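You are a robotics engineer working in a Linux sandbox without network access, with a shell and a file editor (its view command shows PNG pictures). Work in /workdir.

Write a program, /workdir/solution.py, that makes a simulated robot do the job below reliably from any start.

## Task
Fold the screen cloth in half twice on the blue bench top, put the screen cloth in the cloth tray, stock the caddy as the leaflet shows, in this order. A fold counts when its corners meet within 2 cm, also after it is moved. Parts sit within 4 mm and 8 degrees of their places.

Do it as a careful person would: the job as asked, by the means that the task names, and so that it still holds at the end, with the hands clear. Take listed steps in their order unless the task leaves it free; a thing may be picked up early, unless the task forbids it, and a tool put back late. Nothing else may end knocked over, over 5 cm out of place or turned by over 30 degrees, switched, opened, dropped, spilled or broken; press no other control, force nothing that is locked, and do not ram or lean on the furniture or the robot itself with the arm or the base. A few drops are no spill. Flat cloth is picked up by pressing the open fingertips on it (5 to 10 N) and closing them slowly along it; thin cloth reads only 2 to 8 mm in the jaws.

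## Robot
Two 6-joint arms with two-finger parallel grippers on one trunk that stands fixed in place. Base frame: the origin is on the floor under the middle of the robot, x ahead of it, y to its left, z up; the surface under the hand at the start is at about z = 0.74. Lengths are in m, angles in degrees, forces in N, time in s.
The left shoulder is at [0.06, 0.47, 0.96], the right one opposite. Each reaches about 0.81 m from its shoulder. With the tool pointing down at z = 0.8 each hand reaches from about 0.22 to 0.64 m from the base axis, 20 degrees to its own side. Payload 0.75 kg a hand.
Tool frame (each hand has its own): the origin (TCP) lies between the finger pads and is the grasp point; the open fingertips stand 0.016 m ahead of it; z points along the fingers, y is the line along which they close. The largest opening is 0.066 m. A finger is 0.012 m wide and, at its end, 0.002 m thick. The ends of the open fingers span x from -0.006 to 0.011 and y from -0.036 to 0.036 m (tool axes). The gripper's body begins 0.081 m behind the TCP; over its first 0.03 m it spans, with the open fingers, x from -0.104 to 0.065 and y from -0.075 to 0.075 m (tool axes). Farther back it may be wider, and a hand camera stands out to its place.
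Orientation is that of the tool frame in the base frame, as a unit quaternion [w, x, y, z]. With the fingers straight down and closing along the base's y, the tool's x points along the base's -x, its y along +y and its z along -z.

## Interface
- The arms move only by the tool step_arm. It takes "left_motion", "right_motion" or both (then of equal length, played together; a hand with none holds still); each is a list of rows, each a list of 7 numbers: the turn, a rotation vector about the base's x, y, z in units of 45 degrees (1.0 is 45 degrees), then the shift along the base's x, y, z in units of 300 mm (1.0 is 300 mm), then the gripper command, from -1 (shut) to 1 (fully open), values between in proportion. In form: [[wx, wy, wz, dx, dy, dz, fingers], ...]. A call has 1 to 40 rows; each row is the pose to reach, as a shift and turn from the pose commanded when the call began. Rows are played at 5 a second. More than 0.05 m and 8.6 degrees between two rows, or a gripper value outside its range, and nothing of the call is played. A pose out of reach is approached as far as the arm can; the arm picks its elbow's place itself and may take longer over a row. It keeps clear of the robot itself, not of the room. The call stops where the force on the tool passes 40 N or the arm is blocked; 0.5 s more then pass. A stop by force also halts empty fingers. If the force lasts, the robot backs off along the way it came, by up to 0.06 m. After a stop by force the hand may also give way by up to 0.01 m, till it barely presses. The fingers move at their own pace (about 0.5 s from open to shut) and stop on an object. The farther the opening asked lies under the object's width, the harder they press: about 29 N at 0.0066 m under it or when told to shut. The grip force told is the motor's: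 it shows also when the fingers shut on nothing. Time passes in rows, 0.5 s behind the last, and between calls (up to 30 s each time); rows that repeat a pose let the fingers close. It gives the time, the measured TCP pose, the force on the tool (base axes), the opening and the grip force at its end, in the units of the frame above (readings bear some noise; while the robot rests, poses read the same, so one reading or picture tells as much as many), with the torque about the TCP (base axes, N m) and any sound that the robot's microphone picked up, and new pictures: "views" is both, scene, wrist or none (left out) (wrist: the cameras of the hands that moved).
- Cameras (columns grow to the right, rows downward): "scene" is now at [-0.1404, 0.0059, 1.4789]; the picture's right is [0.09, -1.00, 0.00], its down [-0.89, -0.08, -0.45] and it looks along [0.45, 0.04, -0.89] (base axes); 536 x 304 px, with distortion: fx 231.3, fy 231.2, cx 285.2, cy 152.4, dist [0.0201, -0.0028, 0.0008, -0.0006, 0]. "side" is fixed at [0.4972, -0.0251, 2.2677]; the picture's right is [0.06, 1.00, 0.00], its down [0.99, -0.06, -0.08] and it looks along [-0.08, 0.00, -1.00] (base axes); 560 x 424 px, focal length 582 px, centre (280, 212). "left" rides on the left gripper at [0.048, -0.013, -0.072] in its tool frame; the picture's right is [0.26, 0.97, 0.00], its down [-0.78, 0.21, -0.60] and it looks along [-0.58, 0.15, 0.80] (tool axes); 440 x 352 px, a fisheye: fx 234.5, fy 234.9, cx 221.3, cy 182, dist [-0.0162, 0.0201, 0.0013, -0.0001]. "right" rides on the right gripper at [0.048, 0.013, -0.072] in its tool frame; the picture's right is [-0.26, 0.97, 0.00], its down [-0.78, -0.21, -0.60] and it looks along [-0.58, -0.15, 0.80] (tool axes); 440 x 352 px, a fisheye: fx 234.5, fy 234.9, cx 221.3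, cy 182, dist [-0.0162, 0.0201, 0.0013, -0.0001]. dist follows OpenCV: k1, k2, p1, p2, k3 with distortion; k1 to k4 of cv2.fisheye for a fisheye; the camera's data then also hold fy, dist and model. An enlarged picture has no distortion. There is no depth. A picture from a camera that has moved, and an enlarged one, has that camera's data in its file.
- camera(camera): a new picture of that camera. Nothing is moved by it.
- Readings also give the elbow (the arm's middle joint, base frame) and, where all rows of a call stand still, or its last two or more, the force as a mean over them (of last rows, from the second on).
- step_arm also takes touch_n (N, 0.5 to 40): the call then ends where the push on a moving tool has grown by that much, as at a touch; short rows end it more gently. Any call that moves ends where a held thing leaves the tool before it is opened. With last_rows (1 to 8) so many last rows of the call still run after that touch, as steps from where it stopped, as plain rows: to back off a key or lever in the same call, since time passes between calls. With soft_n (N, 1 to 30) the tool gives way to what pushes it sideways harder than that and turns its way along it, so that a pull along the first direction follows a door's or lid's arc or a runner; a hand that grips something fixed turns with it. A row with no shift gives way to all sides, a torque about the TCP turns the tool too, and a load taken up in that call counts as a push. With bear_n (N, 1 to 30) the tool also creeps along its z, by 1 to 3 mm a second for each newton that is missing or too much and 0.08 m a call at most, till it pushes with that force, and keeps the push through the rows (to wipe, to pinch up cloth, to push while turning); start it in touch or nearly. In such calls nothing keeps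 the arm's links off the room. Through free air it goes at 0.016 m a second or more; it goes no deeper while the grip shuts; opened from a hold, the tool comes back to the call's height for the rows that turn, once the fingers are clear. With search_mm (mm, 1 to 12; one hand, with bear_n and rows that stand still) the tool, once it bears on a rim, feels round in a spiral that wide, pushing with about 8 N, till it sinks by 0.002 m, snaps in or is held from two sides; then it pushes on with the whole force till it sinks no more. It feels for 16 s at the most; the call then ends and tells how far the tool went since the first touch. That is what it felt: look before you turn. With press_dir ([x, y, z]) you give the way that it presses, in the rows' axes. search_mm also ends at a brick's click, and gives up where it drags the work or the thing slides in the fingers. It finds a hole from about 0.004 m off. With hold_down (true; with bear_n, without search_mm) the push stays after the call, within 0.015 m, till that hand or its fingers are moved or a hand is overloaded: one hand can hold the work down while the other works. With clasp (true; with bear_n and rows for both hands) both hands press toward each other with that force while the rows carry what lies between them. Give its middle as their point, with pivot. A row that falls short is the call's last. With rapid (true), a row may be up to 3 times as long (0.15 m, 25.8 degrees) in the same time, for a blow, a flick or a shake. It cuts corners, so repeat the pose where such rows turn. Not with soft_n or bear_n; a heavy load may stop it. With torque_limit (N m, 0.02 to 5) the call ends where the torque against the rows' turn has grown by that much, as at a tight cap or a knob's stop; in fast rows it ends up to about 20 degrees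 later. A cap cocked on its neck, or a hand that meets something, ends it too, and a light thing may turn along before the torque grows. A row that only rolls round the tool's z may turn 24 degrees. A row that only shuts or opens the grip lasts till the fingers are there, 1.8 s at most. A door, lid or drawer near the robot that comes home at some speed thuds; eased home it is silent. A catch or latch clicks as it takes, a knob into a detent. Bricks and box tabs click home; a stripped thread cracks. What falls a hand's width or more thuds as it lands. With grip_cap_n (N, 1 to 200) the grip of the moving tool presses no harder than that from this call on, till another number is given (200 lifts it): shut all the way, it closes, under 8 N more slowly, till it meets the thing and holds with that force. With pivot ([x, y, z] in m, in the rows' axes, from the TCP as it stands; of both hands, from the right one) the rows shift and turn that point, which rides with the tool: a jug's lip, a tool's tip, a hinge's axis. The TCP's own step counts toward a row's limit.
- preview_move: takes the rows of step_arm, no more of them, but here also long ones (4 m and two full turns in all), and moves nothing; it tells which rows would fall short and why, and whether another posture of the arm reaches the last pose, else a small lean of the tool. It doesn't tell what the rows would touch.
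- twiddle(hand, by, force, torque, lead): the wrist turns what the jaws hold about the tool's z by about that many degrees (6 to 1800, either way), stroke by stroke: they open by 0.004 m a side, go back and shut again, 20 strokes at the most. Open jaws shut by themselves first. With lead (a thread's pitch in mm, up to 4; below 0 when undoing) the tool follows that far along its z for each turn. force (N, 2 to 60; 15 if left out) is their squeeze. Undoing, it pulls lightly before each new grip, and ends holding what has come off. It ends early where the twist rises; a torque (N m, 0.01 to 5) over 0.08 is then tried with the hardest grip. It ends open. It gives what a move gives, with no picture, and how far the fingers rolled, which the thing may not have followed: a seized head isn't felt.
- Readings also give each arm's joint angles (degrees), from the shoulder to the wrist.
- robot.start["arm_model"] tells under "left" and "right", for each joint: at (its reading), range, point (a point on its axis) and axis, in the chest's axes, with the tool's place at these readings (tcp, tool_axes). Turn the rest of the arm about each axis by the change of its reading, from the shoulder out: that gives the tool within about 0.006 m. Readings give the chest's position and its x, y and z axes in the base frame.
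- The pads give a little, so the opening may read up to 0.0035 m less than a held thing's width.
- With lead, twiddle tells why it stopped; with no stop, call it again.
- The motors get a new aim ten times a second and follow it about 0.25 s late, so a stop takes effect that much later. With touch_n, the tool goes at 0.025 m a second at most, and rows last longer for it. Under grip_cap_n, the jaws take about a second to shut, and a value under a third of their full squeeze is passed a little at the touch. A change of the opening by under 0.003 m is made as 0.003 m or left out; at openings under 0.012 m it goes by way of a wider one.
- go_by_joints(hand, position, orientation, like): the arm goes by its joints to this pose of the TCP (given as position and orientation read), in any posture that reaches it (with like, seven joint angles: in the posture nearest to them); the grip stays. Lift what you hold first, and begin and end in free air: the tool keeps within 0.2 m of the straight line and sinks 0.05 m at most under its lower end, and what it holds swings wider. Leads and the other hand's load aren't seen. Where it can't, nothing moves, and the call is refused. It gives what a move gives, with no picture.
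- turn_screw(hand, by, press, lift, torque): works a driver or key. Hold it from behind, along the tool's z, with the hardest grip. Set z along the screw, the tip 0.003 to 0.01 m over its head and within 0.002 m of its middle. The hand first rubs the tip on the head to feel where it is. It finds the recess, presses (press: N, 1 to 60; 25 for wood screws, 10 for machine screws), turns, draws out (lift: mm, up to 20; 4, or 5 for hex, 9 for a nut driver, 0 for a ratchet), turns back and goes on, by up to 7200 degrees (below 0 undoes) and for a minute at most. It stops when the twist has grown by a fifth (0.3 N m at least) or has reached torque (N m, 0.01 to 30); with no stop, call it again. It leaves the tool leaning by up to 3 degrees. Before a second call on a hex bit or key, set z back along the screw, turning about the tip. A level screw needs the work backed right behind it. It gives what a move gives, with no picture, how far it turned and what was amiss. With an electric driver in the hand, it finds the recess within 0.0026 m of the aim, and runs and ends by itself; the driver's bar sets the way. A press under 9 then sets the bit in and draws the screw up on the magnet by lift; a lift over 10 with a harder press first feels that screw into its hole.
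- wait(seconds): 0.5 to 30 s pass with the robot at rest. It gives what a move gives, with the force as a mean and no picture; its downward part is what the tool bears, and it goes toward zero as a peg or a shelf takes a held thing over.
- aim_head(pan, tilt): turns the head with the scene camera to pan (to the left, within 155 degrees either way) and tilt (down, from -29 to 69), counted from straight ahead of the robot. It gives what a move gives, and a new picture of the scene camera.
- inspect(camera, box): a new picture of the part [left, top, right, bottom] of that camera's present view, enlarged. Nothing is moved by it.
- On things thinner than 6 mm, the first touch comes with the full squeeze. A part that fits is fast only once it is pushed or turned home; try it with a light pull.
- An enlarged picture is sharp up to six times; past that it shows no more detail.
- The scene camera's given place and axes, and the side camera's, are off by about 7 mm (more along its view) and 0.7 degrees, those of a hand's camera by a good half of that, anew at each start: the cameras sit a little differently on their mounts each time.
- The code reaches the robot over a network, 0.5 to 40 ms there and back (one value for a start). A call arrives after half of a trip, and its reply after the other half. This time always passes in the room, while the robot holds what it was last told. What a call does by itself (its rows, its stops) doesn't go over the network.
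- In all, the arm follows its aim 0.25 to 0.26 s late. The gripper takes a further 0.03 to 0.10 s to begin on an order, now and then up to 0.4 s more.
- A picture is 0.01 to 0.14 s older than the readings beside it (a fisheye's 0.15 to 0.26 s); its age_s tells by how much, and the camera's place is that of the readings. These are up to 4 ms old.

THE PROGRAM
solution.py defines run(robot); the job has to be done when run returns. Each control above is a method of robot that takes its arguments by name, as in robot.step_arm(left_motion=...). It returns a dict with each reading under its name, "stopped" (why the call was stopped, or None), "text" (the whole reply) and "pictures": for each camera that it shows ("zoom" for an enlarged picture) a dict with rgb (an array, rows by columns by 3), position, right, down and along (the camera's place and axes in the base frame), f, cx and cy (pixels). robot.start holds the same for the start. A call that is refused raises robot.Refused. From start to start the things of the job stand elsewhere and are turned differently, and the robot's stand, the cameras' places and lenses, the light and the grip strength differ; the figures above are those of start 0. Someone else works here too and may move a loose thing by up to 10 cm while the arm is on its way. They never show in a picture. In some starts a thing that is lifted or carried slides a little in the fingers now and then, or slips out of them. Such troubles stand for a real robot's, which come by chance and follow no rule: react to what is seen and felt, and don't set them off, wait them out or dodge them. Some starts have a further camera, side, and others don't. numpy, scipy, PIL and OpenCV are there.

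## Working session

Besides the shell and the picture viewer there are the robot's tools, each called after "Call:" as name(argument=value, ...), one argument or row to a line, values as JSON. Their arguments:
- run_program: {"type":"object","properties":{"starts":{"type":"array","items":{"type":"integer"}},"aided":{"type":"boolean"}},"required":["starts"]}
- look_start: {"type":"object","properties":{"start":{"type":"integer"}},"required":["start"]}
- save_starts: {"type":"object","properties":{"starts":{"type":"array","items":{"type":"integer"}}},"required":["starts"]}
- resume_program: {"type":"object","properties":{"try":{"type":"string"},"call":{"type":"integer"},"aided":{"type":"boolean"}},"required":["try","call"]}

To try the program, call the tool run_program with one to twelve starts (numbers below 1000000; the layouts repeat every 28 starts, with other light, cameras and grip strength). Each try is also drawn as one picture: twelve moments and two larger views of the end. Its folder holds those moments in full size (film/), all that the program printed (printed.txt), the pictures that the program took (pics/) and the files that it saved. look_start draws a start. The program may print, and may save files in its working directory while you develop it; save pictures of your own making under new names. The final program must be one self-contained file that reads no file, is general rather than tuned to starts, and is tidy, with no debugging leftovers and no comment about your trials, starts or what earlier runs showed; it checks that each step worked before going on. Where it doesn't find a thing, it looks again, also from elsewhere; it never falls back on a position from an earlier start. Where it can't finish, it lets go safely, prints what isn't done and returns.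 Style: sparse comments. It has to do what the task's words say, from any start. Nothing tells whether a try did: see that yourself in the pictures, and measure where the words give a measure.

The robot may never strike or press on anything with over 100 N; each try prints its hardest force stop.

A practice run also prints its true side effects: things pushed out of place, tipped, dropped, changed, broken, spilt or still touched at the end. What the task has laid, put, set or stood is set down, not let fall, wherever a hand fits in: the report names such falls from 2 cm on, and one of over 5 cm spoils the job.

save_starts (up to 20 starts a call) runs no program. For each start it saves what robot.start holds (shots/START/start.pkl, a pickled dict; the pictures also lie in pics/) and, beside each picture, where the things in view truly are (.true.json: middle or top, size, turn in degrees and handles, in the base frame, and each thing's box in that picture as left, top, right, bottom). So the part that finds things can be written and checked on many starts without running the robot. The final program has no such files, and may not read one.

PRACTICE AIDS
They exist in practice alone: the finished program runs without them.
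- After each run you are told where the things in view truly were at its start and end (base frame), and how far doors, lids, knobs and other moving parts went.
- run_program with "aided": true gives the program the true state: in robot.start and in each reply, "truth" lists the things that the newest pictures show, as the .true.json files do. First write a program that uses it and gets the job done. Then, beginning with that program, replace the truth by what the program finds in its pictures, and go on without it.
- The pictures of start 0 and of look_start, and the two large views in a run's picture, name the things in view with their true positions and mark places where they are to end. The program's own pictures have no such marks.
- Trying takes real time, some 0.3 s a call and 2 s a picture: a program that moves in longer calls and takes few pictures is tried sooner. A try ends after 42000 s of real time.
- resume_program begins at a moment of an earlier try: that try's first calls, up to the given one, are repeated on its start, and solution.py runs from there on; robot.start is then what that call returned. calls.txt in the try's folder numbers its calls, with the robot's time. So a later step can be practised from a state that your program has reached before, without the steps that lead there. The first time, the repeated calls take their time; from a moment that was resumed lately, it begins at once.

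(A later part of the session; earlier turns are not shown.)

```bash
cd /workdir && cat src/c_room.py src/c_see.py src/c_things.py
```

```text
def block(low, high, step=0.016):
    sides = [np.linspace(a, b, int(np.ceil((b - a) / step)) + 1) for a, b in zip(low, high)]
    return np.stack(np.meshgrid(*sides), -1).reshape(-1, 3)


FINGER = np.array([[TIP, 0.006, 0.002], [-0.007, 0.013, 0.012], [-0.027, 0.020, 0.022], [-0.037, 0.024, 0.026],
                   [-0.050, 0.030, 0.028], [-0.075, 0.022, 0.028]])
BODY = {hand: np.vstack([block([-0.022, -0.077, -0.074], [0.022, 0.077, -0.074]),
                         block([-0.037, -0.077, -0.094], [0.033, 0.077, -0.094]),
                         block([0.041, y - 0.014, -0.097], [0.069, y + 0.014, -0.069], 0.028),
                         block([-0.115, -0.022, -0.14], [-0.06, 0.022, -0.097], 0.028),
                         *[at(0.037 * toward(np.arange(0, 360, 45)), z) for z in (-0.12, -0.15, -0.18)]])
        for hand, y in zip(HANDS, (-0.016, 0.016))}


def finger_points(side, gap):
    levels = np.arange(TIP, -0.076, -0.0113)
    wide, thick = (np.interp(-levels, -FINGER[:, 0], FINGER[:, k]) for k in (1, 2))
    return np.vstack([np.c_[PAD_X + x * wide, side * (gap / 2 + y * thick), levels]
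                      for x, y in ((-1, 0.2), (-1, 1), (0, 1), (1, 1), (1, 0.2))])


def hand_points(hand, gap):
    """Points on the hand's outside, in its tool frame."""
    return np.vstack([finger_points(-1, gap), finger_points(1, gap), BODY[hand]])


class Solid:
    """An upright box with rounded corners; without sides it is a cylinder."""

    def __init__(self, centre, top, sides=(0, 0), radius=0.0, angle=0.0):
        self.centre, self.top, self.angle = np.array(centre[:2], float), top, angle
        self.half, self.radius = np.array(sides) / 2, radius

    def distance(self, points):
        out = np.abs(spun(points[..., :2] - self.centre, -self.angle)) - self.half
        beside = norm(np.maximum(out, 0)) + np.minimum(out.max(-1), 0) - self.radius
        above = points[..., 2] - self.top
        return np.hypot(np.maximum(beside, 0), np.maximum(above, 0)) + np.minimum(np.maximum(beside, above), 0)


TRUNK = Solid((0, 0), 0.84, (0.36, 1.4))


def clearance(points, solids):
    return min([0.1] + [solid.distance(points).min() for solid in solids])


def swept(hand, poses, gap):
    points = hand_points(hand, gap)
    return np.vstack([points @ axes(pose).T + pose[:3] for pose in poses])


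FINGER_RIM = np.array([[0.0108, 0.0068, 0.005], [0.0082, 0.0005, TIP], [-0.0023, 0.0, TIP], [-0.0062, 0.001, 0.005]])


def find_tips(views):
    """The outer corners of the two open fingertips: tool points and their pixels."""
    view = views[-1]
    (p, R), (c, C) = view.read_tool, view.given
    light = blur(np.log(np.max([v.rgb.max(2) for v in views], axis=0) + 20), 0.7)
    shifts = np.stack(np.meshgrid(*[np.arange(-24, 24.1, 0.5)] * 2), -1).reshape(-1, 2)
    tips, pixels = [], []
    for side in (-1, 1):
        rim = (FINGER_RIM + [0, view.gap / 2, 0]) * [1, side, 1]
        rim_pixels = view.centre + view.f * view.bend((p + rim @ R.T - c) @ C)
        score = 0
        for a, b in zip(rim_pixels[:-1], rim_pixels[1:]):
            out = left_of(unit(b - a)) * -np.sign(cross2(b - a, rim_pixels.mean(0) - a))
            line = np.linspace(a, b, 10)[1:-1] + shifts[:, None]
            score = score + np.minimum(sample(light, line + 1.2 * out) - sample(light, line - 1.2 * out), 0.8).mean(1)
        if score.max() < 0.8:
            return None
        tips.append(rim[1])
        pixels.append(rim_pixels[1] + shifts[score.argmax()])
    return np.array(tips), np.array(pixels)


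def yellow(rgb):
    r, g, b = np.moveaxis(rgb, -1, 0)
    return (g - b > 0.2 * g + 12) & (g > 0.64 * r) & (g < 1.08 * r) & (r > 0.42 * np.percentile(r, 97))


def blue(rgb):
    r, g, b = np.moveaxis(rgb, -1, 0)
    return (b - r > 0.3 * b + 6) & (b > 1.1 * g) & (g > 1.1 * r)


def pale(rgb):
    return (np.ptp(rgb, axis=-1) < 0.22 * rgb.max(-1)) & (rgb.max(-1) > 0.45 * np.percentile(rgb.max(-1), 97))


def largest(mask):
    count, labels, stats, _ = cv2.connectedComponentsWithStats(mask.astype(np.uint8))
    return labels == 1 + stats[1:, cv2.CC_STAT_AREA].argmax() if count > 1 else np.zeros_like(mask, bool)


def cloth_rim(view, ground=blue):
    """Pixels where the cloth borders on what it lies on, and their outward directions."""
    rgb = blur(view.rgb, 0.8)
    contours = cv2.findContours(yellow(rgb).astype(np.uint8), cv2.RETR_EXTERNAL, cv2.CHAIN_APPROX_NONE)[0]
    if not contours:
        return np.zeros((0, 2)), np.zeros((0, 2))
    least = max(map(cv2.contourArea, contours)) / 12
    rims = [gaussian_filter1d(c[:, 0].astype(float), 1.5, axis=0, mode="wrap") for c in contours if cv2.contourArea(c) >= least]
    rim = np.vstack(rims)
    out = left_of(unit(np.vstack([np.roll(r, -3, 0) - np.roll(r, 3, 0) for r in rims])))
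    steps = np.arange(-4, 4.1, 0.25)
    across = sample(rgb[..., 0] - rgb[..., 2], rim[:, None] + out[:, None] * steps[:, None])
    inner, outer = across[:, :4].mean(1, keepdims=True), across[:, -4:].mean(1, keepdims=True)
    share = np.clip((across - outer) / np.maximum(inner - outer, 1), 0, 1).mean(1)
    good = (sample(ground(rgb).astype(np.float32), rim + 4 * out) > 0.9) & view.shows(rim, 6)
    return (rim + out * (8.25 * share - 4.125)[:, None])[good], out[good]


def rim_on_bench(view, pixels, out):
    points = view.ground(pixels, CLOTH_Z)
    along = unit(view.ground(pixels + left_of(out), CLOTH_Z) - points)
    normals = left_of(along)
    return points, normals * np.sign((normals * (view.ground(pixels + out, CLOTH_Z) - points)).sum(1))[:, None]


def match_rim(rig, view, scene):
    """Ties a hand camera to the scene camera by the cloth's rim; False if they do not agree."""
    calibration = rig.calibration
    scene_pixels, scene_out = cloth_rim(scene)
    pixels, out = cloth_rim(view)
    if min(len(pixels), len(scene_pixels)) < 60:
        return False
    known, known_normals = rim_on_bench(calibration.place(scene), scene_pixels, scene_out)
    keep = np.linspace(0, len(pixels) - 1, 60).astype(int)
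    pixels, out = pixels[keep], out[keep]
    tree = cKDTree(np.c_[known, 0.04 * known_normals])
    before = calibration.x.copy(), list(calibration.terms)
    for reach, spread in ((0.06, 0.02), (0.025, 0.008), (0.012, 0.003)):
        points, normals = rim_on_bench(calibration.place(view), pixels, out)
        distance, nearest = tree.query(np.c_[points, 0.04 * normals])
        good = distance < reach
        if good.sum() < 20:
            calibration.x, calibration.terms = before
            return False
        calibration.terms = list(before[1])
        calibration.add_shared(view, pixels[good], scene, scene_pixels[nearest[good]], CLOTH_Z, spread,
                               known_normals[nearest[good]])
        calibration.solve(2)
    calibration.place(scene)
    return True


def quad_corners(points, normals):
    """Corners, anticlockwise, of the square rim, of which one side may be hidden; None if more is."""
    if len(points) < 40:
        return None
    outs = toward(np.degrees(np.angle(np.exp(4j * np.radians(bearing(normals))).sum())) / 4 + np.array([0, 90, 180, 270]))
    sides = [points[normals @ out > 0.85] for out in outs]
    sides = [side[np.abs(side @ out - np.median(side @ out)) < 0.02] if len(side) else side for side, out in zip(sides, outs)]
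    seen = [len(side) > 8 and np.ptp(side @ left_of(out)) > 0.1 for side, out in zip(sides, outs)]
    if sum(seen) < 3:
        return None
    sides = [sides[k] if seen[k] else sides[k - 2] + outs[k] * (CLOTH_SIDE - 0.002) for k in range(4)]
    corners = []
    for pair in ((0, 1), (1, 2), (2, 3), (3, 0)):
        corner = sum(outs[k] * np.median(sides[k] @ outs[k]) for k in pair)
        for _ in range(2):
            lines = []
            for k in pair:
                far = norm(sides[k] - corner)
                near = sides[k][far <= max(0.07, far.min() + 0.06, np.sort(far)[5])].astype(np.float32)
                dx, dy, x, y = cv2.fitLine(near, cv2.DIST_L1, 0, 1e-4, 1e-3)[:, 0]
                lines.append(([-dy, dx], dx * y - dy * x))
            corner = np.linalg.lstsq(*map(np.array, zip(*lines)), rcond=None)[0]
        corners.append(corner)
    return np.array(corners, float)


# Log red over green, log blue over green, log brightness over the bench's; then their spreads.
SHADES = {"bench": (-0.41, 0.33, -0.1, 0.11, 0.1, 0.45), "black": (0.0, 0.03, -0.9, 0.08, 0.08, 0.33),
          "grey": (-0.04, 0.06, -0.35, 0.08, 0.08, 0.45), "white": (-0.02, 0.0, 0.25, 0.08, 0.07, 0.42),
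          "teal": (-1.05, 0.05, -0.2, 0.3, 0.1, 0.6), "green": (-0.76, -0.42, -0.4, 0.2, 0.2, 0.6),
          "orange": (0.6, -0.85, 0.1, 0.13, 0.25, 0.6), "pink": (0.38, 0.18, 0.1, 0.13, 0.09, 0.55),
          "purple": (0.32, 0.7, -0.2, 0.17, 0.17, 0.6), "red": (0.95, 0.1, -0.1, 0.25, 0.14, 0.6)}
BENCH_TONE = np.array([-0.39, 0.325, 0])
CADDY_TOP = BENCH + 0.0288
HOLE_FLOOR = BENCH + 0.005
RING = 0.0045


def unhidden(view):
    """The pixels that neither the robot's plate nor the fingers cover."""
    grid = np.stack(np.meshgrid(*[np.arange(4, n + 4, 8) for n in view.size]), -1)
    behind = view.ground(grid, TRUNK.top)[..., 0] if view.p[2] > TRUNK.top else np.ones(grid.shape[:2])
    mask = (cv2.resize(behind, None, fx=8, fy=8)[:view.size[1], :view.size[0]] > TRUNK.half[0] + 0.005).astype(np.uint8)
    if view.owner != "scene":
        p, R = view.tool
        for side in (-1, 1):
            points = finger_points(side, view.gap)
            for level in np.arange(TIP, -0.04, -0.0113):
                pixels = view.pixel(p + points[np.abs(points[:, 2] - level + 0.006) < 0.008] @ R.T)
                cv2.fillConvexPoly(mask, cv2.convexHull(np.clip(pixels, -4000, 4000).astype(np.int32)), 0)
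    return grown(mask, -2).astype(np.float32)


def likeness(view, shade):
    """How well each pixel shows a shade, from 0 to 1; "any" tells which pixels count.

    The bench is the colour standard, and it tints what lies in shadow.
    """
    if not view.likeness:
        r, g, b = np.moveaxis(np.log(blur(view.rgb, 0.6) + 12), -1, 0)
        seen = np.stack([r - g, b - g, np.maximum(np.maximum(r, g), b)], -1)
        bench = (np.abs(seen[..., :2] - BENCH_TONE[:2]) < 0.2).all(-1)
        seen -= np.median(seen[bench], axis=0) - BENCH_TONE if bench.mean() > 0.03 else [0, 0, np.log(135)]
        view.likeness["any"] = unhidden(view)
        for name, s in SHADES.items():
            off = seen - s[:3]
            if name != "bench":
                tint = np.clip(off @ BENCH_TONE / (BENCH_TONE @ BENCH_TONE), 0, np.clip(0.15 - 0.5 * off[..., 2], 0, 0.4))
                off -= tint[..., None] * BENCH_TONE
            far = ((off / s[3:]) ** 2).sum(-1)
            view.likeness[name] = np.exp(-far ** 1.5 / 6).astype(np.float32) * view.likeness["any"]
    return view.likeness[shade]


def facing(eye, axis):
    """Axes of a round thing: toward the eye, sideways, along it."""
    side = unit(np.cross(axis, eye))
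    return np.stack([np.cross(side, axis), side, np.broadcast_to(axis, side.shape)], -2)


class Part:
    """A round thing: its hole in the caddy, where it is held, and its outline as height, radius, shade; all in mm."""

    def __init__(self, name, hole, hold, *outline):
        self.name, self.hole, self.hold, self.shade = name, np.array(hole) / 1000, hold / 1000, outline[0][2]
        self.levels, self.radii = np.array([point[:2] for point in outline]).T / 1000
        self.shades = [point[2] for point in outline]
        self.height, self.radius = self.levels[-1], self.radii[0]
        self.ring = self.radius + 0.0015 + RING / 2
        self.bands = []
        for k in range(1, len(outline)):
            if k == 1 or self.shades[k] != self.shades[k - 1]:
                self.bands.append((self.shades[k], []))
            (r0, r1), (z0, z1) = self.radii[k - 1:k + 1], self.levels[k - 1:k + 1]
            count = int(np.hypot(r1 - r0, z1 - z0) / 0.014) + 1
            for share in (np.arange(count) + 0.5) / count:
                r, z = r0 + (r1 - r0) * share, z0 + (z1 - z0) * share
                for c, s in toward(np.array([-52, 0, 52] + [130, -130] * int(r1 == 0))):
                    self.bands[-1][1].append((r * c, r * s, z, (z1 - z0) * c * r / count, (r0 - r1) * r / count))
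        for side in (-1, 1):
            self.bands.append(("bench", [(0, side * (self.radius + 0.005), z, 1e-4, 5e-5) for z in np.linspace(0.1, 0.9, 4) * self.height]))
        self.bands.append(("bench", [(self.radius + 0.006, 0, 0, 1e-4, 1e-4), (-max(self.radii[-2], 0.01) - 0.006, 0, self.height, 1e-4, 1e-4)]))

    def width(self, z):
        return 2 * np.interp(z, self.levels, self.radii)

    def evidence(self, views, feet, axis=UP):
        """How well the pictures bear out that the part is there, from 0 to 1; every band has to fit."""
        eyes = [unit(view.p - feet - axis * self.height / 2) for view in views]
        frames = [facing(eye, axis) for eye in eyes]
        total = weights = 0
        for shade, marks in self.bands:
            marks, fit, seen, area = np.array(marks), 0, 0, 1e-9
            for view, eye, frame in zip(views, eyes, frames):
                pixels = view.pixel(feet[..., None, :] + marks[:, :3] @ frame)
                shown = np.maximum((frame[..., ::2, :] * eye[..., None, :]).sum(-1) @ marks[:, 3:].T, 0)
                fit = fit + (sample(likeness(view, shade), pixels) * shown).sum(-1)
                seen = seen + (sample(likeness(view, "any"), pixels) * shown).sum(-1)
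                area = area + shown.sum(-1)
            least = 0.25 if shade == "bench" else 0.04
            total = total + np.sqrt(area) * np.log(least + (1 - least) * (fit + 0.02 * area) / (seen + 0.1 * area))
            weights = weights + np.sqrt(area)
        return np.exp(total / weights)

    def edges(self, eye, foot, axis):
        """The visible edges: points from the foot, ways out of the shade and along the edge, and the shades."""
        frame = facing(eye - foot, axis)
        ahead, _, above = frame @ (eye - foot)
        found = []
        for k in range(1, len(self.levels)):
            (r0, r1), (z0, z1), shade = self.radii[k - 1:k + 1], self.levels[k - 1:k + 1], self.shades[k]
            if z1 - z0 > 0.005:
                for z in np.arange(z0 + 0.002, z1, 0.004):
                    r = self.width(z) / 2
                    c = (r + (r1 - r0) / (z1 - z0) * (above - z)) / ahead
                    for s in np.array([-1, 1]) * np.sqrt(1 - c * c) if abs(c) < 0.8 else ():
                        found.append((shade, [r * c, r * s, z], [c, s, 0], [(r1 - r0) * c, (r1 - r0) * s, z1 - z0]))
            if k == 1 or shade != self.shades[k - 1]:
                for c, s in toward(np.linspace(-60, 60, 21 if k == 1 else 9)):
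                    if c * ahead > r0 + 0.004:
                        found.append((shade, [r0 * c, r0 * s, z0], [0, 0, -1] if z1 > z0 else [c, s, 0], [-s, c, 0]))
            if r1 == 0 and r0 > 0.005:
                found += [(shade, [r0 * c, r0 * s, z0], [c, s, 0], [-s, c, 0]) for c, s in toward(np.linspace(100, 260, 13))]
        shades, *vectors = map(np.array, zip(*found))
        return *(v @ frame for v in vectors), shades

    def opening(self, play):
        return self.width(self.hold - 0.008) + play

    def solids(self, foot):
        """The standing part as a stack of cylinders."""
        steps = [k for k in range(len(self.levels) - 1) if self.radii[k] > self.radii[k + 1:].max() + 0.0015]
        return [Solid(foot, foot[2] + (self.levels[k] + self.levels[k + 1]) / 2, radius=self.radii[k:].max()) for k in steps]


# In the leaflet's order.
PARTS = [
    Part("screen spray", (-28.9, 31), 66, (0, 16, "teal"), (43, 16, "teal"), (66, 16, "white"), (78.5, 16, "teal"),
         (81.5, 11, "teal"), (93, 11, "white"), (93, 7, "white"), (108, 7, "white"), (108, 0, "white")),
    Part("solvent bottle", (-88.2, 31), 58, (0, 19, "white"), (38.5, 19, "white"), (61, 19, "black"), (69, 19, "white"),
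         (80, 10, "white"), (92.5, 10, "black"), (92.5, 5, "black"), (106, 2, "black"), (106, 0, "black")),
    Part("air blower", (86.65, 31), 46, (0, 22, "orange"), (44, 22, "orange"), (55, 19.2, "orange"), (64, 13, "orange"),
         (69, 7.5, "orange"), (108, 2, "black"), (108, 0, "black")),
    Part("finger cot tube", (25.4, 31), 58, (0, 14.5, "grey"), (32, 14.5, "grey"), (54.6, 14.5, "white"), (60, 14.5, "grey"),
         (70, 15, "black"), (70, 0, "black")),
    Part("sticker tub", (86.65, -34.5), 50, (0, 17.5, "pink"), (49.4, 17.5, "pink"), (58, 18, "white"), (58, 0, "white")),
    Part("inspection torch", (25.4, -34.5), 78, (0, 11.5, "purple"), (64.5, 11.5, "purple"), (72, 14, "purple"), (84, 14, "black"),
         (84, 11, "black"), (84, 0, "grey")),
    Part("lens brush", (-28.9, -34.5), 47, (0, 10.5, "red"), (49.6, 10.5, "red"), (52, 7.5, "red"), (62, 6.5, "any"),
         (80, 9, "black"), (80, 0, "black")),
    Part("swab tube", (-88.2, -34.5), 72, (0, 13, "green"), (41, 13, "green"), (64, 13, "white"), (74, 13, "green"),
         (86, 13.5, "white"), (86, 0, "white"))]


def climb(score, start, steps, rounds=3):
    """The best place near a start, by grids that get finer."""
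    grid = np.stack(np.meshgrid(*[np.arange(-2, 3)] * len(steps)), -1).reshape(-1, len(steps))
    for k in range(rounds):
        places = start + grid * steps / 2 ** k
        scores = score(places)
        start = places[scores.argmax()]
    return start, scores.max()


def find_standing(part, views, low, high, solids=()):
    """The likeliest foot of a standing part between two corners and beside some solids, and how sure that is."""
    def score(xy):
        return part.evidence(views, at(xy, BENCH))
    places = block([*low, BENCH], [*high, BENCH], 0.005)
    for solid in solids:
        places = places[solid.distance(places + 0.02 * UP) > 0.005]
    best = places[np.argsort(-score(places))[:5], :2]
    xy, sure = max((climb(score, xy, [0.003] * 2) for xy in best), key=lambda found: found[1])
    return at(xy, BENCH), sure


def fit_edges(view, place, freedoms, outs, alongs, shades, reaches):
    """Moves a model, place(change), till its edges lie on the picture's; a change of 1 is a likely one."""
    change, tones = np.zeros(freedoms), np.log(blur(view.rgb, 0.8) + 30)
    for reach in reaches:
        points = place(change)
        pixels, scale = view.pixel(points), view.f[0] / norm(points - view.p).mean()
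        normals = left_of(unit(view.pixel(points + 0.001 * unit(alongs)) - pixels))
        normals *= np.sign((normals * (view.pixel(points + 0.001 * outs) - pixels)).sum(1))[:, None]
        steps, half = np.arange(-reach * scale - 0.5, reach * scale + 0.6, 0.25), max(1.5, 0.0008 * scale)
        line = pixels[:, None] + normals[:, None] * steps[:, None]

        def drop(image, by):
            return sample(image, line - by * normals[:, None]) - sample(image, line + by * normals[:, None])
        fits = sum(drop(likeness(view, shade), half) * (shades == shade)[:, None] for shade in set(shades))
        response = np.sqrt(np.maximum(fits, 0)) * norm(drop(tones, 0.7)) * (sample(likeness(view, "any"), line + half * normals[:, None]) > 0.9)
        best = response.argmax(1)
        good = (fits[np.arange(len(best)), best] > 0.15) & (response.max(1) > 0.03) & (best > 0) & (best < len(steps) - 1)
        found, noise = line[np.arange(len(best)), best], max(0.4, 0.15 * reach * scale)

        def miss(x):
            d = ((view.pixel(place(x)) - found) * normals).sum(1)[good] / noise
            return np.r_[0.5 * np.sign(d) * np.sqrt(np.log1p(d * d)), x]
        change = least_squares(miss, change, method="lm").x
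    return change, good & (np.abs(((view.pixel(place(change)) - found) * normals).sum(1)) < 2 * noise)


def fit_part(part, view, foot, axis, ways, turns, reaches, above=-1.0):
    """The part's foot and axis by its edges, and the share of them found; it may shift along ways and turn about its hold."""
    edges = part.edges(view.p, foot, axis)
    points, outs, alongs, shades = (column[edges[0] @ axis > above] for column in edges)
    ways, turns, hold = np.reshape(ways, (-1, 3)), np.reshape(turns, (-1, 3)), axis * part.hold

    def place(change, points=points):
        return foot + hold + change[:len(ways)] @ ways + (points - hold) @ turn(change[len(ways):] @ turns).T
    change, found = fit_edges(view, place, len(ways) + len(turns), outs, alongs, shades, reaches)
    foot, top = place(change, np.array([[0, 0, 0], axis]))
    return foot, top - foot, found.mean()


def fit_caddy(view, caddy, reaches):
    """The middles of the holes by the edges of their rings, and the share of each ring found."""
    holes = at(caddy[:2] + spun([part.hole for part in PARTS], caddy[2]), CADDY_TOP)
    ways, middle = at(toward(np.arange(0, 360, 15)), 0), holes.mean(0)
    rows = [(hole + way * (part.ring + side * RING / 2), side * way, np.cross(UP, way), part.shade)
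            for hole, part in zip(holes, PARTS) for way in ways for side in (-1, 1)]
    points, outs, alongs, shades = map(np.array, zip(*rows))

    def place(change, points=points):
        return middle + change[:3] * [0.006, 0.006, 0.003] + (points - middle) @ turn(change[3:] * np.radians([0.8, 0.8, 3])).T
    change, found = fit_edges(view, place, 6, outs, alongs, shades, reaches)
    return place(change, holes), found.reshape(len(PARTS), -1).mean(1)


def plan_view(image, view, low, high, z, step):
    """A picture redrawn on a level, rows along x and columns along y."""
    xy = np.stack(np.meshgrid(*[np.arange(a, b, step) for a, b in zip(low, high)], indexing="ij"), -1)
    return sample(image, view.pixel(at(xy, z))), xy


def find_caddy(views, low, high, step=0.002):
    """The caddy's middle and angle by its coloured rings, and how sure that is."""
    offsets = np.arange(-17, 18) * step
    distance, rings = np.hypot(*np.meshgrid(offsets, offsets)), []
    for part in PARTS:
        plans, xy = zip(*[plan_view(likeness(view, part.shade), view, low, high, CADDY_TOP, step) for view in views])
        on, off = np.abs(distance - part.ring) < 0.002, np.abs(np.abs(distance - part.ring) - 0.006) < 0.002
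        rings.append(blur(np.maximum(cv2.filter2D(np.mean(plans, axis=0), -1, on / on.sum() - off / off.sum()), 0), 0.8))

    def score(places):
        return np.mean([sample(ring, ((places[:, :2] + spun(part.hole, places[:, 2]) - low) / step)[:, ::-1])
                        for part, ring in zip(PARTS, rings)], axis=0)
    angles = np.arange(0, 360, 1.5)
    places = np.vstack([np.c_[xy[0].reshape(-1, 2)[ring.argmax()] - spun(part.hole, angles), angles] for part, ring in zip(PARTS, rings)])
    return climb(score, places[score(places).argmax()], [0.002, 0.002, 1.0], 4)


def fit_standing(part, view, foot):
    foot, _, share = fit_part(part, view, foot, UP, np.diag([0.004, 0.004, 0.002]), [], (0.005, 0.0025, 0.0015))
    return foot, share
```

```bash
cd /workdir && cat src/d_bench.py src/e_parts.py src/g_run.py
```

```text
PARK = {"left": np.array([0.35, 0.52, 1.04, 0, 0, 0]), "right": np.array([0.32, -0.6, 1.04, 0, 0, 0])}
LOOKOUTS = np.array([[0.27, -0.3, 1.0, 0, -5, 0], [0.33, -0.52, 1.0, 60, 0, 0], [0.36, -0.1, 1.0, -70, 0, 0]])
RIGHT_SIDE = np.array([[0.17, -0.66], [0.74, 0.14]])
LEFT_SIDE = np.array([[0.17, 0.05], [0.72, 0.74]])
TRAY_SIDE, TRAY_TOP = 0.22, BENCH + 0.025


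class Frame:
    """Plane axes: u at an angle from the base's x, v to its left."""

    def __init__(self, origin, angle):
        self.origin, self.angle = np.array(origin[:2], float), angle
        self.u = toward(angle)
        self.v = left_of(self.u)

    def xy(self, s, t=0.0):
        return self.origin + np.multiply.outer(s, self.u) + np.multiply.outer(t, self.v)

    def local(self, xy):
        return spun(np.asarray(xy)[..., :2] - self.origin, -self.angle)


def between(a, b, share):
    return Frame(a.origin + (b.origin - a.origin) * share, a.angle + (b.angle - a.angle) * share)


def area(low, high, z=BENCH):
    return block([*low, z], [*high, z], 9)


def around(xy, half):
    return area(xy - half, xy + half)


def go(rig, paths, gaps=None, **options):
    if not rig.move(paths, gaps, **options):
        raise Failed("an arm was held up on its way")


def park(rig, *hands):
    paths = {}
    for hand in hands:
        pose = rig.pose(hand)
        paths[hand] = [raised(pose, max(0, BENCH + 0.21 - pose[2])), PARK[hand]]
    go(rig, paths, pace=0.04)


def find_tray(view, step=0.002):
    pale = sum(likeness(view, shade) for shade in ("white", "grey")) + yellow(view.rgb)
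    plan, xy = plan_view(pale.astype(np.float32), view, *LEFT_SIDE, TRAY_TOP - 0.008, step)
    for outline in cv2.findContours(grown(grown(plan > 0.3, 2), -2).astype(np.uint8), cv2.RETR_EXTERNAL, cv2.CHAIN_APPROX_SIMPLE)[0]:
        middle, sides, angle = cv2.minAreaRect(outline)
        if (np.abs(np.array(sides) * step - TRAY_SIDE - 0.012) < 0.022).all() and cv2.contourArea(outline) > 0.88 * np.prod(sides):
            return Frame(LEFT_SIDE[0] + np.array(middle[::-1]) * step, (45 - angle) % 90 - 45)
    return None


def find_edge(view):
    """From which x on the bench top is seen."""
    plan, xy = plan_view(likeness(view, "bench"), view, (0.17, LEFT_SIDE[0, 1]), (0.4, 0.55), BENCH, 0.002)
    return xy[((plan > 0.2).mean(1) > 0.3).argmax(), 0, 0]


class Backdrop:
    """The large things at the back of the bench, which lean away from their outline in a scene picture."""

    def __init__(self, view):
        free = likeness(view, "bench") + yellow(view.rgb)
        plan, xy = plan_view(free.astype(np.float32), view, (0.56, -0.2), (0.8, 0.2), BENCH, 0.004)
        self.outline = cKDTree(np.vstack([xy[grown(grown(plan < 0.1, -8), 8)], [9, 9]]))

    def distance(self, points):
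        return self.outline.query(points[..., :2], distance_upper_bound=0.1)[0] + 0.5 * (points[..., 2] - BENCH) - 0.006


class Bench:
    """Where the things were last seen; parts holds the feet of those that stand on the bench."""

    def __init__(self, rig):
        self.rig, self.parts, self.seated, self.caddy, self.tray, self.edge = rig, {}, [], None, None, None

    def hole(self, part):
        return at(self.caddy[:2] + spun(part.hole, self.caddy[2]), HOLE_FLOOR)

    def solids(self, but=()):
        caddy = Solid(self.caddy[:2], CADDY_TOP, (0.24, 0.125), angle=self.caddy[2])
        tray = Solid(self.tray.origin, TRAY_TOP, (TRAY_SIDE, TRAY_SIDE), angle=self.tray.angle)
        feet = [(part, foot) for part, foot in self.parts.items() if part not in but] + [(part, self.hole(part)) for part in self.seated]
        return [TRUNK, caddy, tray] + [solid for part, foot in feet for solid in part.solids(foot)]

    def see_tray(self):
        for pan in (0, 25):
            self.rig.aim_head(pan, 50)
            view = self.rig.zoom(area(*LEFT_SIDE))
            self.tray, self.edge = find_tray(view), find_edge(view)
            note("tray", self, view)
            if self.tray is not None:
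                return self.rig.aim_head(0, 50)
        raise Failed("the cloth tray is not to be seen")

    def survey(self, held=None):
        """Finds the caddy and the standing parts, from more sides as long as one is missing."""
        park(self.rig, "right")
        self.rig.aim_head(0, 50)
        views, wanted = [self.rig.zoom(area(*RIGHT_SIDE, BENCH + 0.04))], [part for part in PARTS if part not in self.seated + [held]]
        for pose in LOOKOUTS:
            go(self.rig, {"right": pose}, rest=2, pace=0.04)
            views.append(self.rig.wrist("right"))
            self.caddy, sure = find_caddy(views, *RIGHT_SIDE)
            found = {part: find_standing(part, views, *RIGHT_SIDE, self.solids(PARTS)) for part in wanted}
            self.parts = {part: foot for part, (foot, evidence) in found.items() if evidence > 0.4}
            note("parts", self, sure, found, views)
            if sure > 0.1 - 0.008 * len(self.seated) and len(self.parts) == len(wanted):
                return

    def is_disturbed(self, view):
        """Whether a hand camera sees a standing part away from its place."""
        found = [(find_standing(part, [view], foot[:2] - 0.11, foot[:2] + 0.11, self.solids(PARTS)), foot) for part, foot in self.parts.items()]
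        note("others", " ".join("%.2f/%.0f" % (sure, 1000 * norm(now - foot)) for (now, sure), foot in found))
        return any(sure > 0.6 and norm(now - foot) > 0.03 for (now, sure), foot in found)


def see_cloth(rig):
    """An enlarged picture of the cloth."""
    for pan in (0, 20, -20):
        rig.aim_head(pan, 50)
        whole = rig.scene()
        plan, xy = plan_view(yellow(whole.rgb).astype(np.float32), whole, (0.17, -0.4), (0.8, 0.5), BENCH, 0.005)
        points = xy[largest(plan > 0.5)]
        if len(points) > 400:
            return rig.zoom(area(points.min(0) - 0.04, points.max(0) + 0.04))
    raise Failed("the screen cloth is not to be seen")


def corners_in(rig, view):
    """The spread cloth's corners: far left, near left, near right, far right."""
    corners = quad_corners(*rim_on_bench(rig.calibration.place(view), *cloth_rim(view)))
    if corners is None:
        raise Failed("the screen cloth does not lie spread out")
    return corners


def has_moved(rig, before, now):
    """Whether the cloth's rim, as far as it is seen now, has left its place."""
    (known, known_normals), (points, normals) = (rim_on_bench(rig.calibration.place(view), *cloth_rim(view)) for view in (before, now))
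    return len(points) > 40 and np.mean(cKDTree(np.c_[known, 0.02 * known_normals]).query(np.c_[points, 0.02 * normals])[0] > 0.008) > 0.3


def calibrate(rig, hand, side):
    """Ties a hand to the scene camera by looking at the cloth from four sides."""
    arm = rig.arms[hand]
    for _ in range(3):
        scene, views = see_cloth(rig), []
        middle = corners_in(rig, scene).mean(0)
        for back, aside, z, twist, tilt, roll in ((0.01, 0.19, 0.92, -10, 0, 0), (0.12, 0.16, 0.99, -25, 10, 8),
                                                  (0.13, 0.1, 0.91, 30, 0, -8), (0.19, -0.04, 0.96, -15, 12, 0)):
            out = np.array([max(0.27, middle[0] - back), middle[1] + side * aside]) - arm.shoulder[:2]
            xy = arm.shoulder[:2] + unit(out) * min(norm(out), 0.55)
            go(rig, {hand: np.r_[xy, z, bearing(middle - xy) + side * twist, tilt, side * roll]}, rest=2, pace=0.04)
            views.append(rig.wrist(hand))
        park(rig, hand)
        tips = find_tips(views)
        if tips is not None and not has_moved(rig, scene, rig.zoom(around(middle, 0.25))):
            rig.calibration.add_tips(views[-1], *tips)
            if sum(match_rim(rig, view, scene) for view in views) >= 3:
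                return
    raise Failed(f"the {hand} hand's camera does not agree with the head's")


TRAVEL = BENCH + 0.148
GRIP = 20
TILTS, HEADINGS = np.meshgrid(np.arange(-15, 46, 5.0), np.arange(-160, 161, 10.0), indexing="ij")


def holding(part, foot, heading, tilt):
    return np.r_[foot + UP * part.hold - axes([0, 0, 0, heading, tilt, 0])[:, 0] * PAD_X, heading, tilt, 0]


def postures(bench, part, foot, play):
    """For each tilt, the best pose for holding a standing part, and its merit: its clearance, less tolls."""
    arm = bench.rig.arms["right"]
    angles = np.c_[arm.outward(foot) + HEADINGS.ravel(), -TILTS.ravel()]
    R = Rotation.from_euler("ZY", angles, degrees=True).as_matrix() * [-1, 1, -1]
    tcp = foot + UP * part.hold - R[..., 0] * PAD_X
    points = tcp[:, None] + hand_points("right", part.opening(play)) @ R.transpose(0, 2, 1)
    room = np.full(len(R), 0.012)
    for solid in bench.solids([part]) + [Solid((0, 0), BENCH, (9, 9)), Solid(arm.shoulder, 1.1, radius=0.1)]:
        if solid.distance(at(foot, BENCH)) < 0.16:
            room = np.minimum(room, solid.distance(points).min(1))
    toll = np.zeros(len(R))
    for lift in (0, 0.11):
        wrist = tcp + UP * lift - R[..., 2] * arm.hand_length - arm.shoulder
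        out = unit(wrist[:, :2])
        droop = np.arctan2(wrist[:, 2], norm(wrist[:, :2])) - np.arccos(np.minimum(norm(wrist) / 0.605, 1))
        forward = (R[:, :2, 2] * out).sum(1)
        straight, bent_up = forward * np.cos(droop) + R[:, 2, 2] * np.sin(droop), R[:, 2, 2] * np.cos(droop) - forward * np.sin(droop)
        toll = np.max([toll, norm(wrist) - Arm.REACH + 0.004, 0.17 - norm(wrist[:, :2]), 0.3 * (straight - 0.94), 0.1 * (bent_up + 0.1)], axis=0)
    merit = (room - 2 * toll).reshape(TILTS.shape) - 3e-6 * TILTS ** 2 - 1.2e-7 * HEADINGS ** 2
    return [holding(part, foot, arm.outward(foot) + HEADINGS[0, k], tilt) for k, tilt in zip(merit.argmax(1), TILTS[:, 0])], merit.max(1)


def travel(rig, goal, height, gaps=None):
    """Leads the right hand straight up to a height, and along it till it is over a pose."""
    go(rig, {"right": [raised(pose, max(0, height - pose[2])) for pose in (rig.pose("right"), goal)]}, gaps, rest=2)


def release(rig, gap):
    rig.grip({"right": gap}, rows=2, rest=1, grip_cap_n=200)
    pose = rig.pose("right")
    go(rig, {"right": raised(pose, max(0.005, TRAVEL - pose[2]))}, pace=0.015, rest=2)


def free_spot(bench, part, near, needed=None):
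    """A place to stand a part, near a point and clear of the needed points."""
    spots = block([max(bench.edge + 0.04, 0.27), -0.56, BENCH], [0.58, -0.05, BENCH], 0.015)
    room = [solid.distance(spots) for solid in bench.solids([part])] + [np.full(len(spots), 0.07)]
    if needed is not None:
        room.append(cKDTree(needed[needed[:, 2] < BENCH + part.height + 0.02, :2]).query(spots[:, :2])[0] - 0.01)
    return spots[(np.min(room, axis=0) - 0.03 * norm(spots - near)).argmax()]


class Errand:
    """Taking a part somewhere with the right hand; once it is held, foot and axis place it in the tool's frame."""

    def __init__(self, bench, part):
        self.rig, self.bench, self.part = bench.rig, bench, part
        self.foot = self.axis = self.row = None

    def holds(self):
        return self.foot is not None and self.rig.gap("right") > 0.6 * self.part.opening(0)

    def look(self):
        if not self.holds():
            raise Failed(f"the {self.part.name} slipped out of the hand")
        return self.rig.wrist("right")

    def pick(self, goal):
        rig, part = self.rig, self.part
        if part not in self.bench.parts:
            raise Failed(f"the {part.name} is not to be seen standing")
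        near = self.bench.parts[part]
        (poses, here), (_, there) = postures(self.bench, part, near, 0.018), postures(self.bench, part, goal, 0.008)
        self.row = (np.minimum(here, there) + 0.3 * (here + there)).argmax()
        pose = poses[self.row]
        note("---", part.name, pose[3:5], here[self.row] * 1000, there[self.row] * 1000)
        travel(rig, pose, TRAVEL, {"right": part.opening(0.018)})
        view = rig.wrist("right")
        foot, sure = find_standing(part, [view], near[:2] - 0.03, near[:2] + 0.03)
        note("stand", part, (foot - near) * 1000, sure)
        if sure < 0.4 or norm(foot - near) > 0.025 or self.bench.is_disturbed(view):
            raise Failed(f"the {part.name} or its neighbours do not stay in place")
        foot = at(fit_standing(part, view, foot)[0], BENCH)
        pose = holding(part, foot, *pose[3:5])
        go(rig, {"right": [raised(pose, TRAVEL - pose[2] - 0.008), pose]}, pace=0.014)
        foot, share = fit_standing(part, rig.wrist("right"), foot)
        pose = holding(part, foot, *pose[3:5])
        note("down", part, (pose - rig.pose("right"))[:3] * 1000, share)
        if share < 0.2:
            raise Failed(f"the {part.name} is not between the fingers")
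        if norm(pose[:3] - rig.pose("right")[:3]) > 0.002:
            go(rig, {"right": pose}, pace=0.004)
        pose = rig.pose("right")
        self.foot, self.axis = (foot - pose[:3]) @ axes(pose) * [1, 0, 1], unit(axes(pose)[2] * [1, 0, 1])
        rig.grip({"right": 0.0}, rows=3, rest=2, grip_cap_n=GRIP)
        note("gap", rig.gap("right") * 1000, rig.reading["right_grip_force"])
        del self.bench.parts[part]

    def seen(self, view, slide=0.0, swing=0.0, above=-1.0):
        """The held part's foot and axis by its edges, and the share of them found; the search may begin slid and swung."""
        p, R = view.tool
        axis = turn([0, np.radians(swing), 0]) @ self.axis
        foot = self.foot + self.axis * self.part.hold - axis * (self.part.hold + slide)
        foot, axis, share = fit_part(self.part, view, p + R @ foot, R @ axis, R.T * [[0.002], [0.001], [0.0015]],
                                     R.T[:2] * np.radians([[1.0], [2.0]]), (0.004, 0.002, 0.0012), above)
        return (foot - p) @ R, axis @ R, share

    def has_slid(self, view):
        foot, _, share = self.seen(view, above=0.02)
        note("slid", self.part, (foot - self.foot) * 1000, share)
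        return norm(foot - self.foot) > 0.003

    def bring(self, goal):
        """Carries the part over a point and sees how it sits in the hand; gives the pose to leave it in, and the picture."""
        poses, merits = postures(self.bench, self.part, goal, 0.008)
        if merits[self.row] < -0.006:
            raise Failed(f"there is no room to leave the {self.part.name}")
        travel(self.rig, poses[self.row], BENCH + 0.125 + self.part.hold)
        view = self.look()
        fits = [self.seen(view, slide, swing) for slide in (0, 0.005, 0.01) for swing in (0, -6, 6)]
        best = max(fits, key=lambda fit: fit[2] + 0.1 * (fit is fits[0]))
        note("held", self.part, (best[0] - self.foot) * 1000, np.degrees(view.tool[1] @ best[1])[:2], " ".join("%.0f" % (100 * f[2]) for f in fits))
        self.foot, self.axis, _ = best
        return poses[self.row], view

    def upright(self, foot, like):
        """The pose, near another, in which the held part stands upright on a point."""
        R = axes(like)
        lean = np.cross(R @ self.axis, UP)
        R = turn(lean * np.clip(2 - np.radians(3) / (norm(lean) + 1e-9), 0, 1)) @ R
        return pose_of(foot - R @ self.foot, R)

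    def see_hole(self, view, reaches):
        """The middle of the part's ring; None if the caddy is not in its place."""
        holes, shares = fit_caddy(view, self.bench.caddy, reaches)
        note("rings", shares * 100)
        if np.sort(shares)[-2] < 0.2:
            return None
        angle, shift = rigid_fit(np.array([part.hole for part in PARTS]), holes[:, :2])
        self.bench.caddy = np.r_[shift, angle]
        return holes[PARTS.index(self.part)]

    def enter(self, hole, like):
        """Lines the part up and dips it into its hole; gives the pose reached, or None if something was amiss."""
        rig = self.rig
        go(rig, {"right": [self.upright(hole + UP * height, like) for height in (max(0.03, rig.pose("right")[2] - like[2] - 0.045), 0.01)]}, pace=0.015)
        for height in (0.007, 0.006, None):
            view = self.look()
            hole = self.see_hole(view, (0.004, 0.002, 0.0015))
            if hole is None or self.has_slid(view):
                return None
            off = view.tool[0] + view.tool[1] @ self.foot - hole
            note("over", self.part, off * 1000)
            if norm(off[:2]) < 0.001 or height is None:
                break
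            go(rig, {"right": self.upright(hole + UP * height, like)}, pace=0.015)
        pose = self.upright(hole - UP * 0.006, like)
        arrived = rig.move({"right": pose}, pace=0.004) and rig.pose("right")[2] < pose[2] + 0.0025
        note("in", self.part, (rig.pose("right") - pose)[:3] * 1000, rig.reading["right_force"])
        return pose if arrived and not self.has_slid(self.look()) else None

    def insert(self):
        rig, bench, part = self.rig, self.bench, self.part
        self.pick(bench.hole(part))
        for _ in range(5):
            like, view = self.bring(bench.hole(part))
            hole = self.see_hole(view, (0.008, 0.004, 0.002, 0.0015))
            pose = None if hole is None else self.enter(hole, like)
            if hole is None:
                bench.survey(part)
            elif pose is not None:
                go(rig, {"right": raised(pose, -0.0165)}, pace=0.006)
                note("seat", part, (rig.pose("right") - raised(pose, -0.0165))[:3] * 1000, rig.reading["right_force"])
                self.foot = None
                release(rig, part.opening(0.008))
                view = rig.wrist("right")
                self.see_hole(view, (0.004, 0.002, 0.0015))
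                foot, _, share = fit_part(part, view, bench.hole(part), UP, np.diag([0.001, 0.001, 0.003]), [], (0.004, 0.002, 0.0015), 0.03)
                note("left", part, (foot - bench.hole(part)) * 1000, share, part.evidence([view], bench.hole(part)))
                return bench.seated.append(part)
        raise Failed(f"the {part.name} does not go into its hole")

    def set_down(self, spot):
        pose = self.upright(spot, self.bring(spot)[0])
        go(self.rig, {"right": [raised(pose, 0.03), raised(pose, 0.006)]}, pace=0.015)
        self.rig.press({"right": pose}, 3)
        self.foot, self.bench.parts[self.part] = None, spot
        release(self.rig, self.part.opening(0.012))

    def set_aside(self, needed):
        spot = free_spot(self.bench, self.part, self.bench.parts.get(self.part, PARK["right"][:3]), needed)
        self.pick(spot)
        self.set_down(spot)

    def persist(self, work, *details):
        """Does the work; where it goes wrong, the hand is freed and it begins again with a new look."""
        for last in (False, False, False, True):
            try:
                return work(self, *details)
            except Failed as trouble:
                note("trouble", self.part, trouble)
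                if self.holds():
                    self.set_down(free_spot(self.bench, self.part, self.rig.pose("right")[:3]))
                self.foot = None
                release(self.rig, self.part.opening(0.018))
                if last:
                    raise trouble
                self.bench.survey()


def let_go(rig):
    """Lowers what the hands still hold till it rests, opens them and takes them away."""
    for hand in HANDS:
        if rig.arms[hand].order < 0.005 < 5 * rig.gap(hand):
            pose = rig.pose(hand)
            rig.move({hand: raised(pose, min(0, BENCH + 0.03 - pose[2]))}, pace=0.005, touch_n=8)
    rig.grip({hand: max(0.03, min(FULL_GAP, rig.gap(hand) + 0.01)) for hand in HANDS}, rows=3, rest=1, grip_cap_n=200)
    for hand in HANDS:
        pose = rig.pose(hand)
        rig.move({hand: [raised(pose, max(0, BENCH + 0.21 - pose[2])), PARK[hand]]})


def do_cloth(rig, bench, undone):
    line, span, frame = take_cloth(rig, bench)
    lay_strip(rig, line, span, frame)
    corner = fold_strip(rig, frame)
    note("cloth", frame, "f2")
    flatten(rig, frame, corner)
    corner, overhang, _ = even_up(rig, frame, 0.0, corner)
    note("save", "packet", bench, frame, corner, overhang)
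    undone.pop(0)
    frame = lay_in_tray(rig, bench, frame, corner)
    note("save", "tray", bench, frame)
    even_up(rig, frame, TRAY_FLOOR, np.array([0.074, 0.068]), 0.6 * overhang)
    park(rig, "left")
    undone.pop(0)


def run(robot):
    rig = Rig(robot)
    bench = Bench(rig)
    undone = ["folding the cloth", "putting it in the tray"] + ["stocking the " + part.name for part in PARTS]
    try:
        park(rig, *HANDS)
        for hand, side in (("right", -1), ("left", 1)):
            calibrate(rig, hand, side)
        bench.see_tray()
        bench.survey()
        park(rig, "right")
        do_cloth(rig, bench, undone)
        bench.survey()
        for part in PARTS:
            Errand(bench, part).persist(Errand.insert)
            undone.pop(0)
        park(rig, "right")
    except (Failed, robot.Refused) as trouble:
        note("FAILED", trouble)
        print(f"Stopped: {trouble}. Not done: {', '.join(undone)}.")
        let_go(rig)
```

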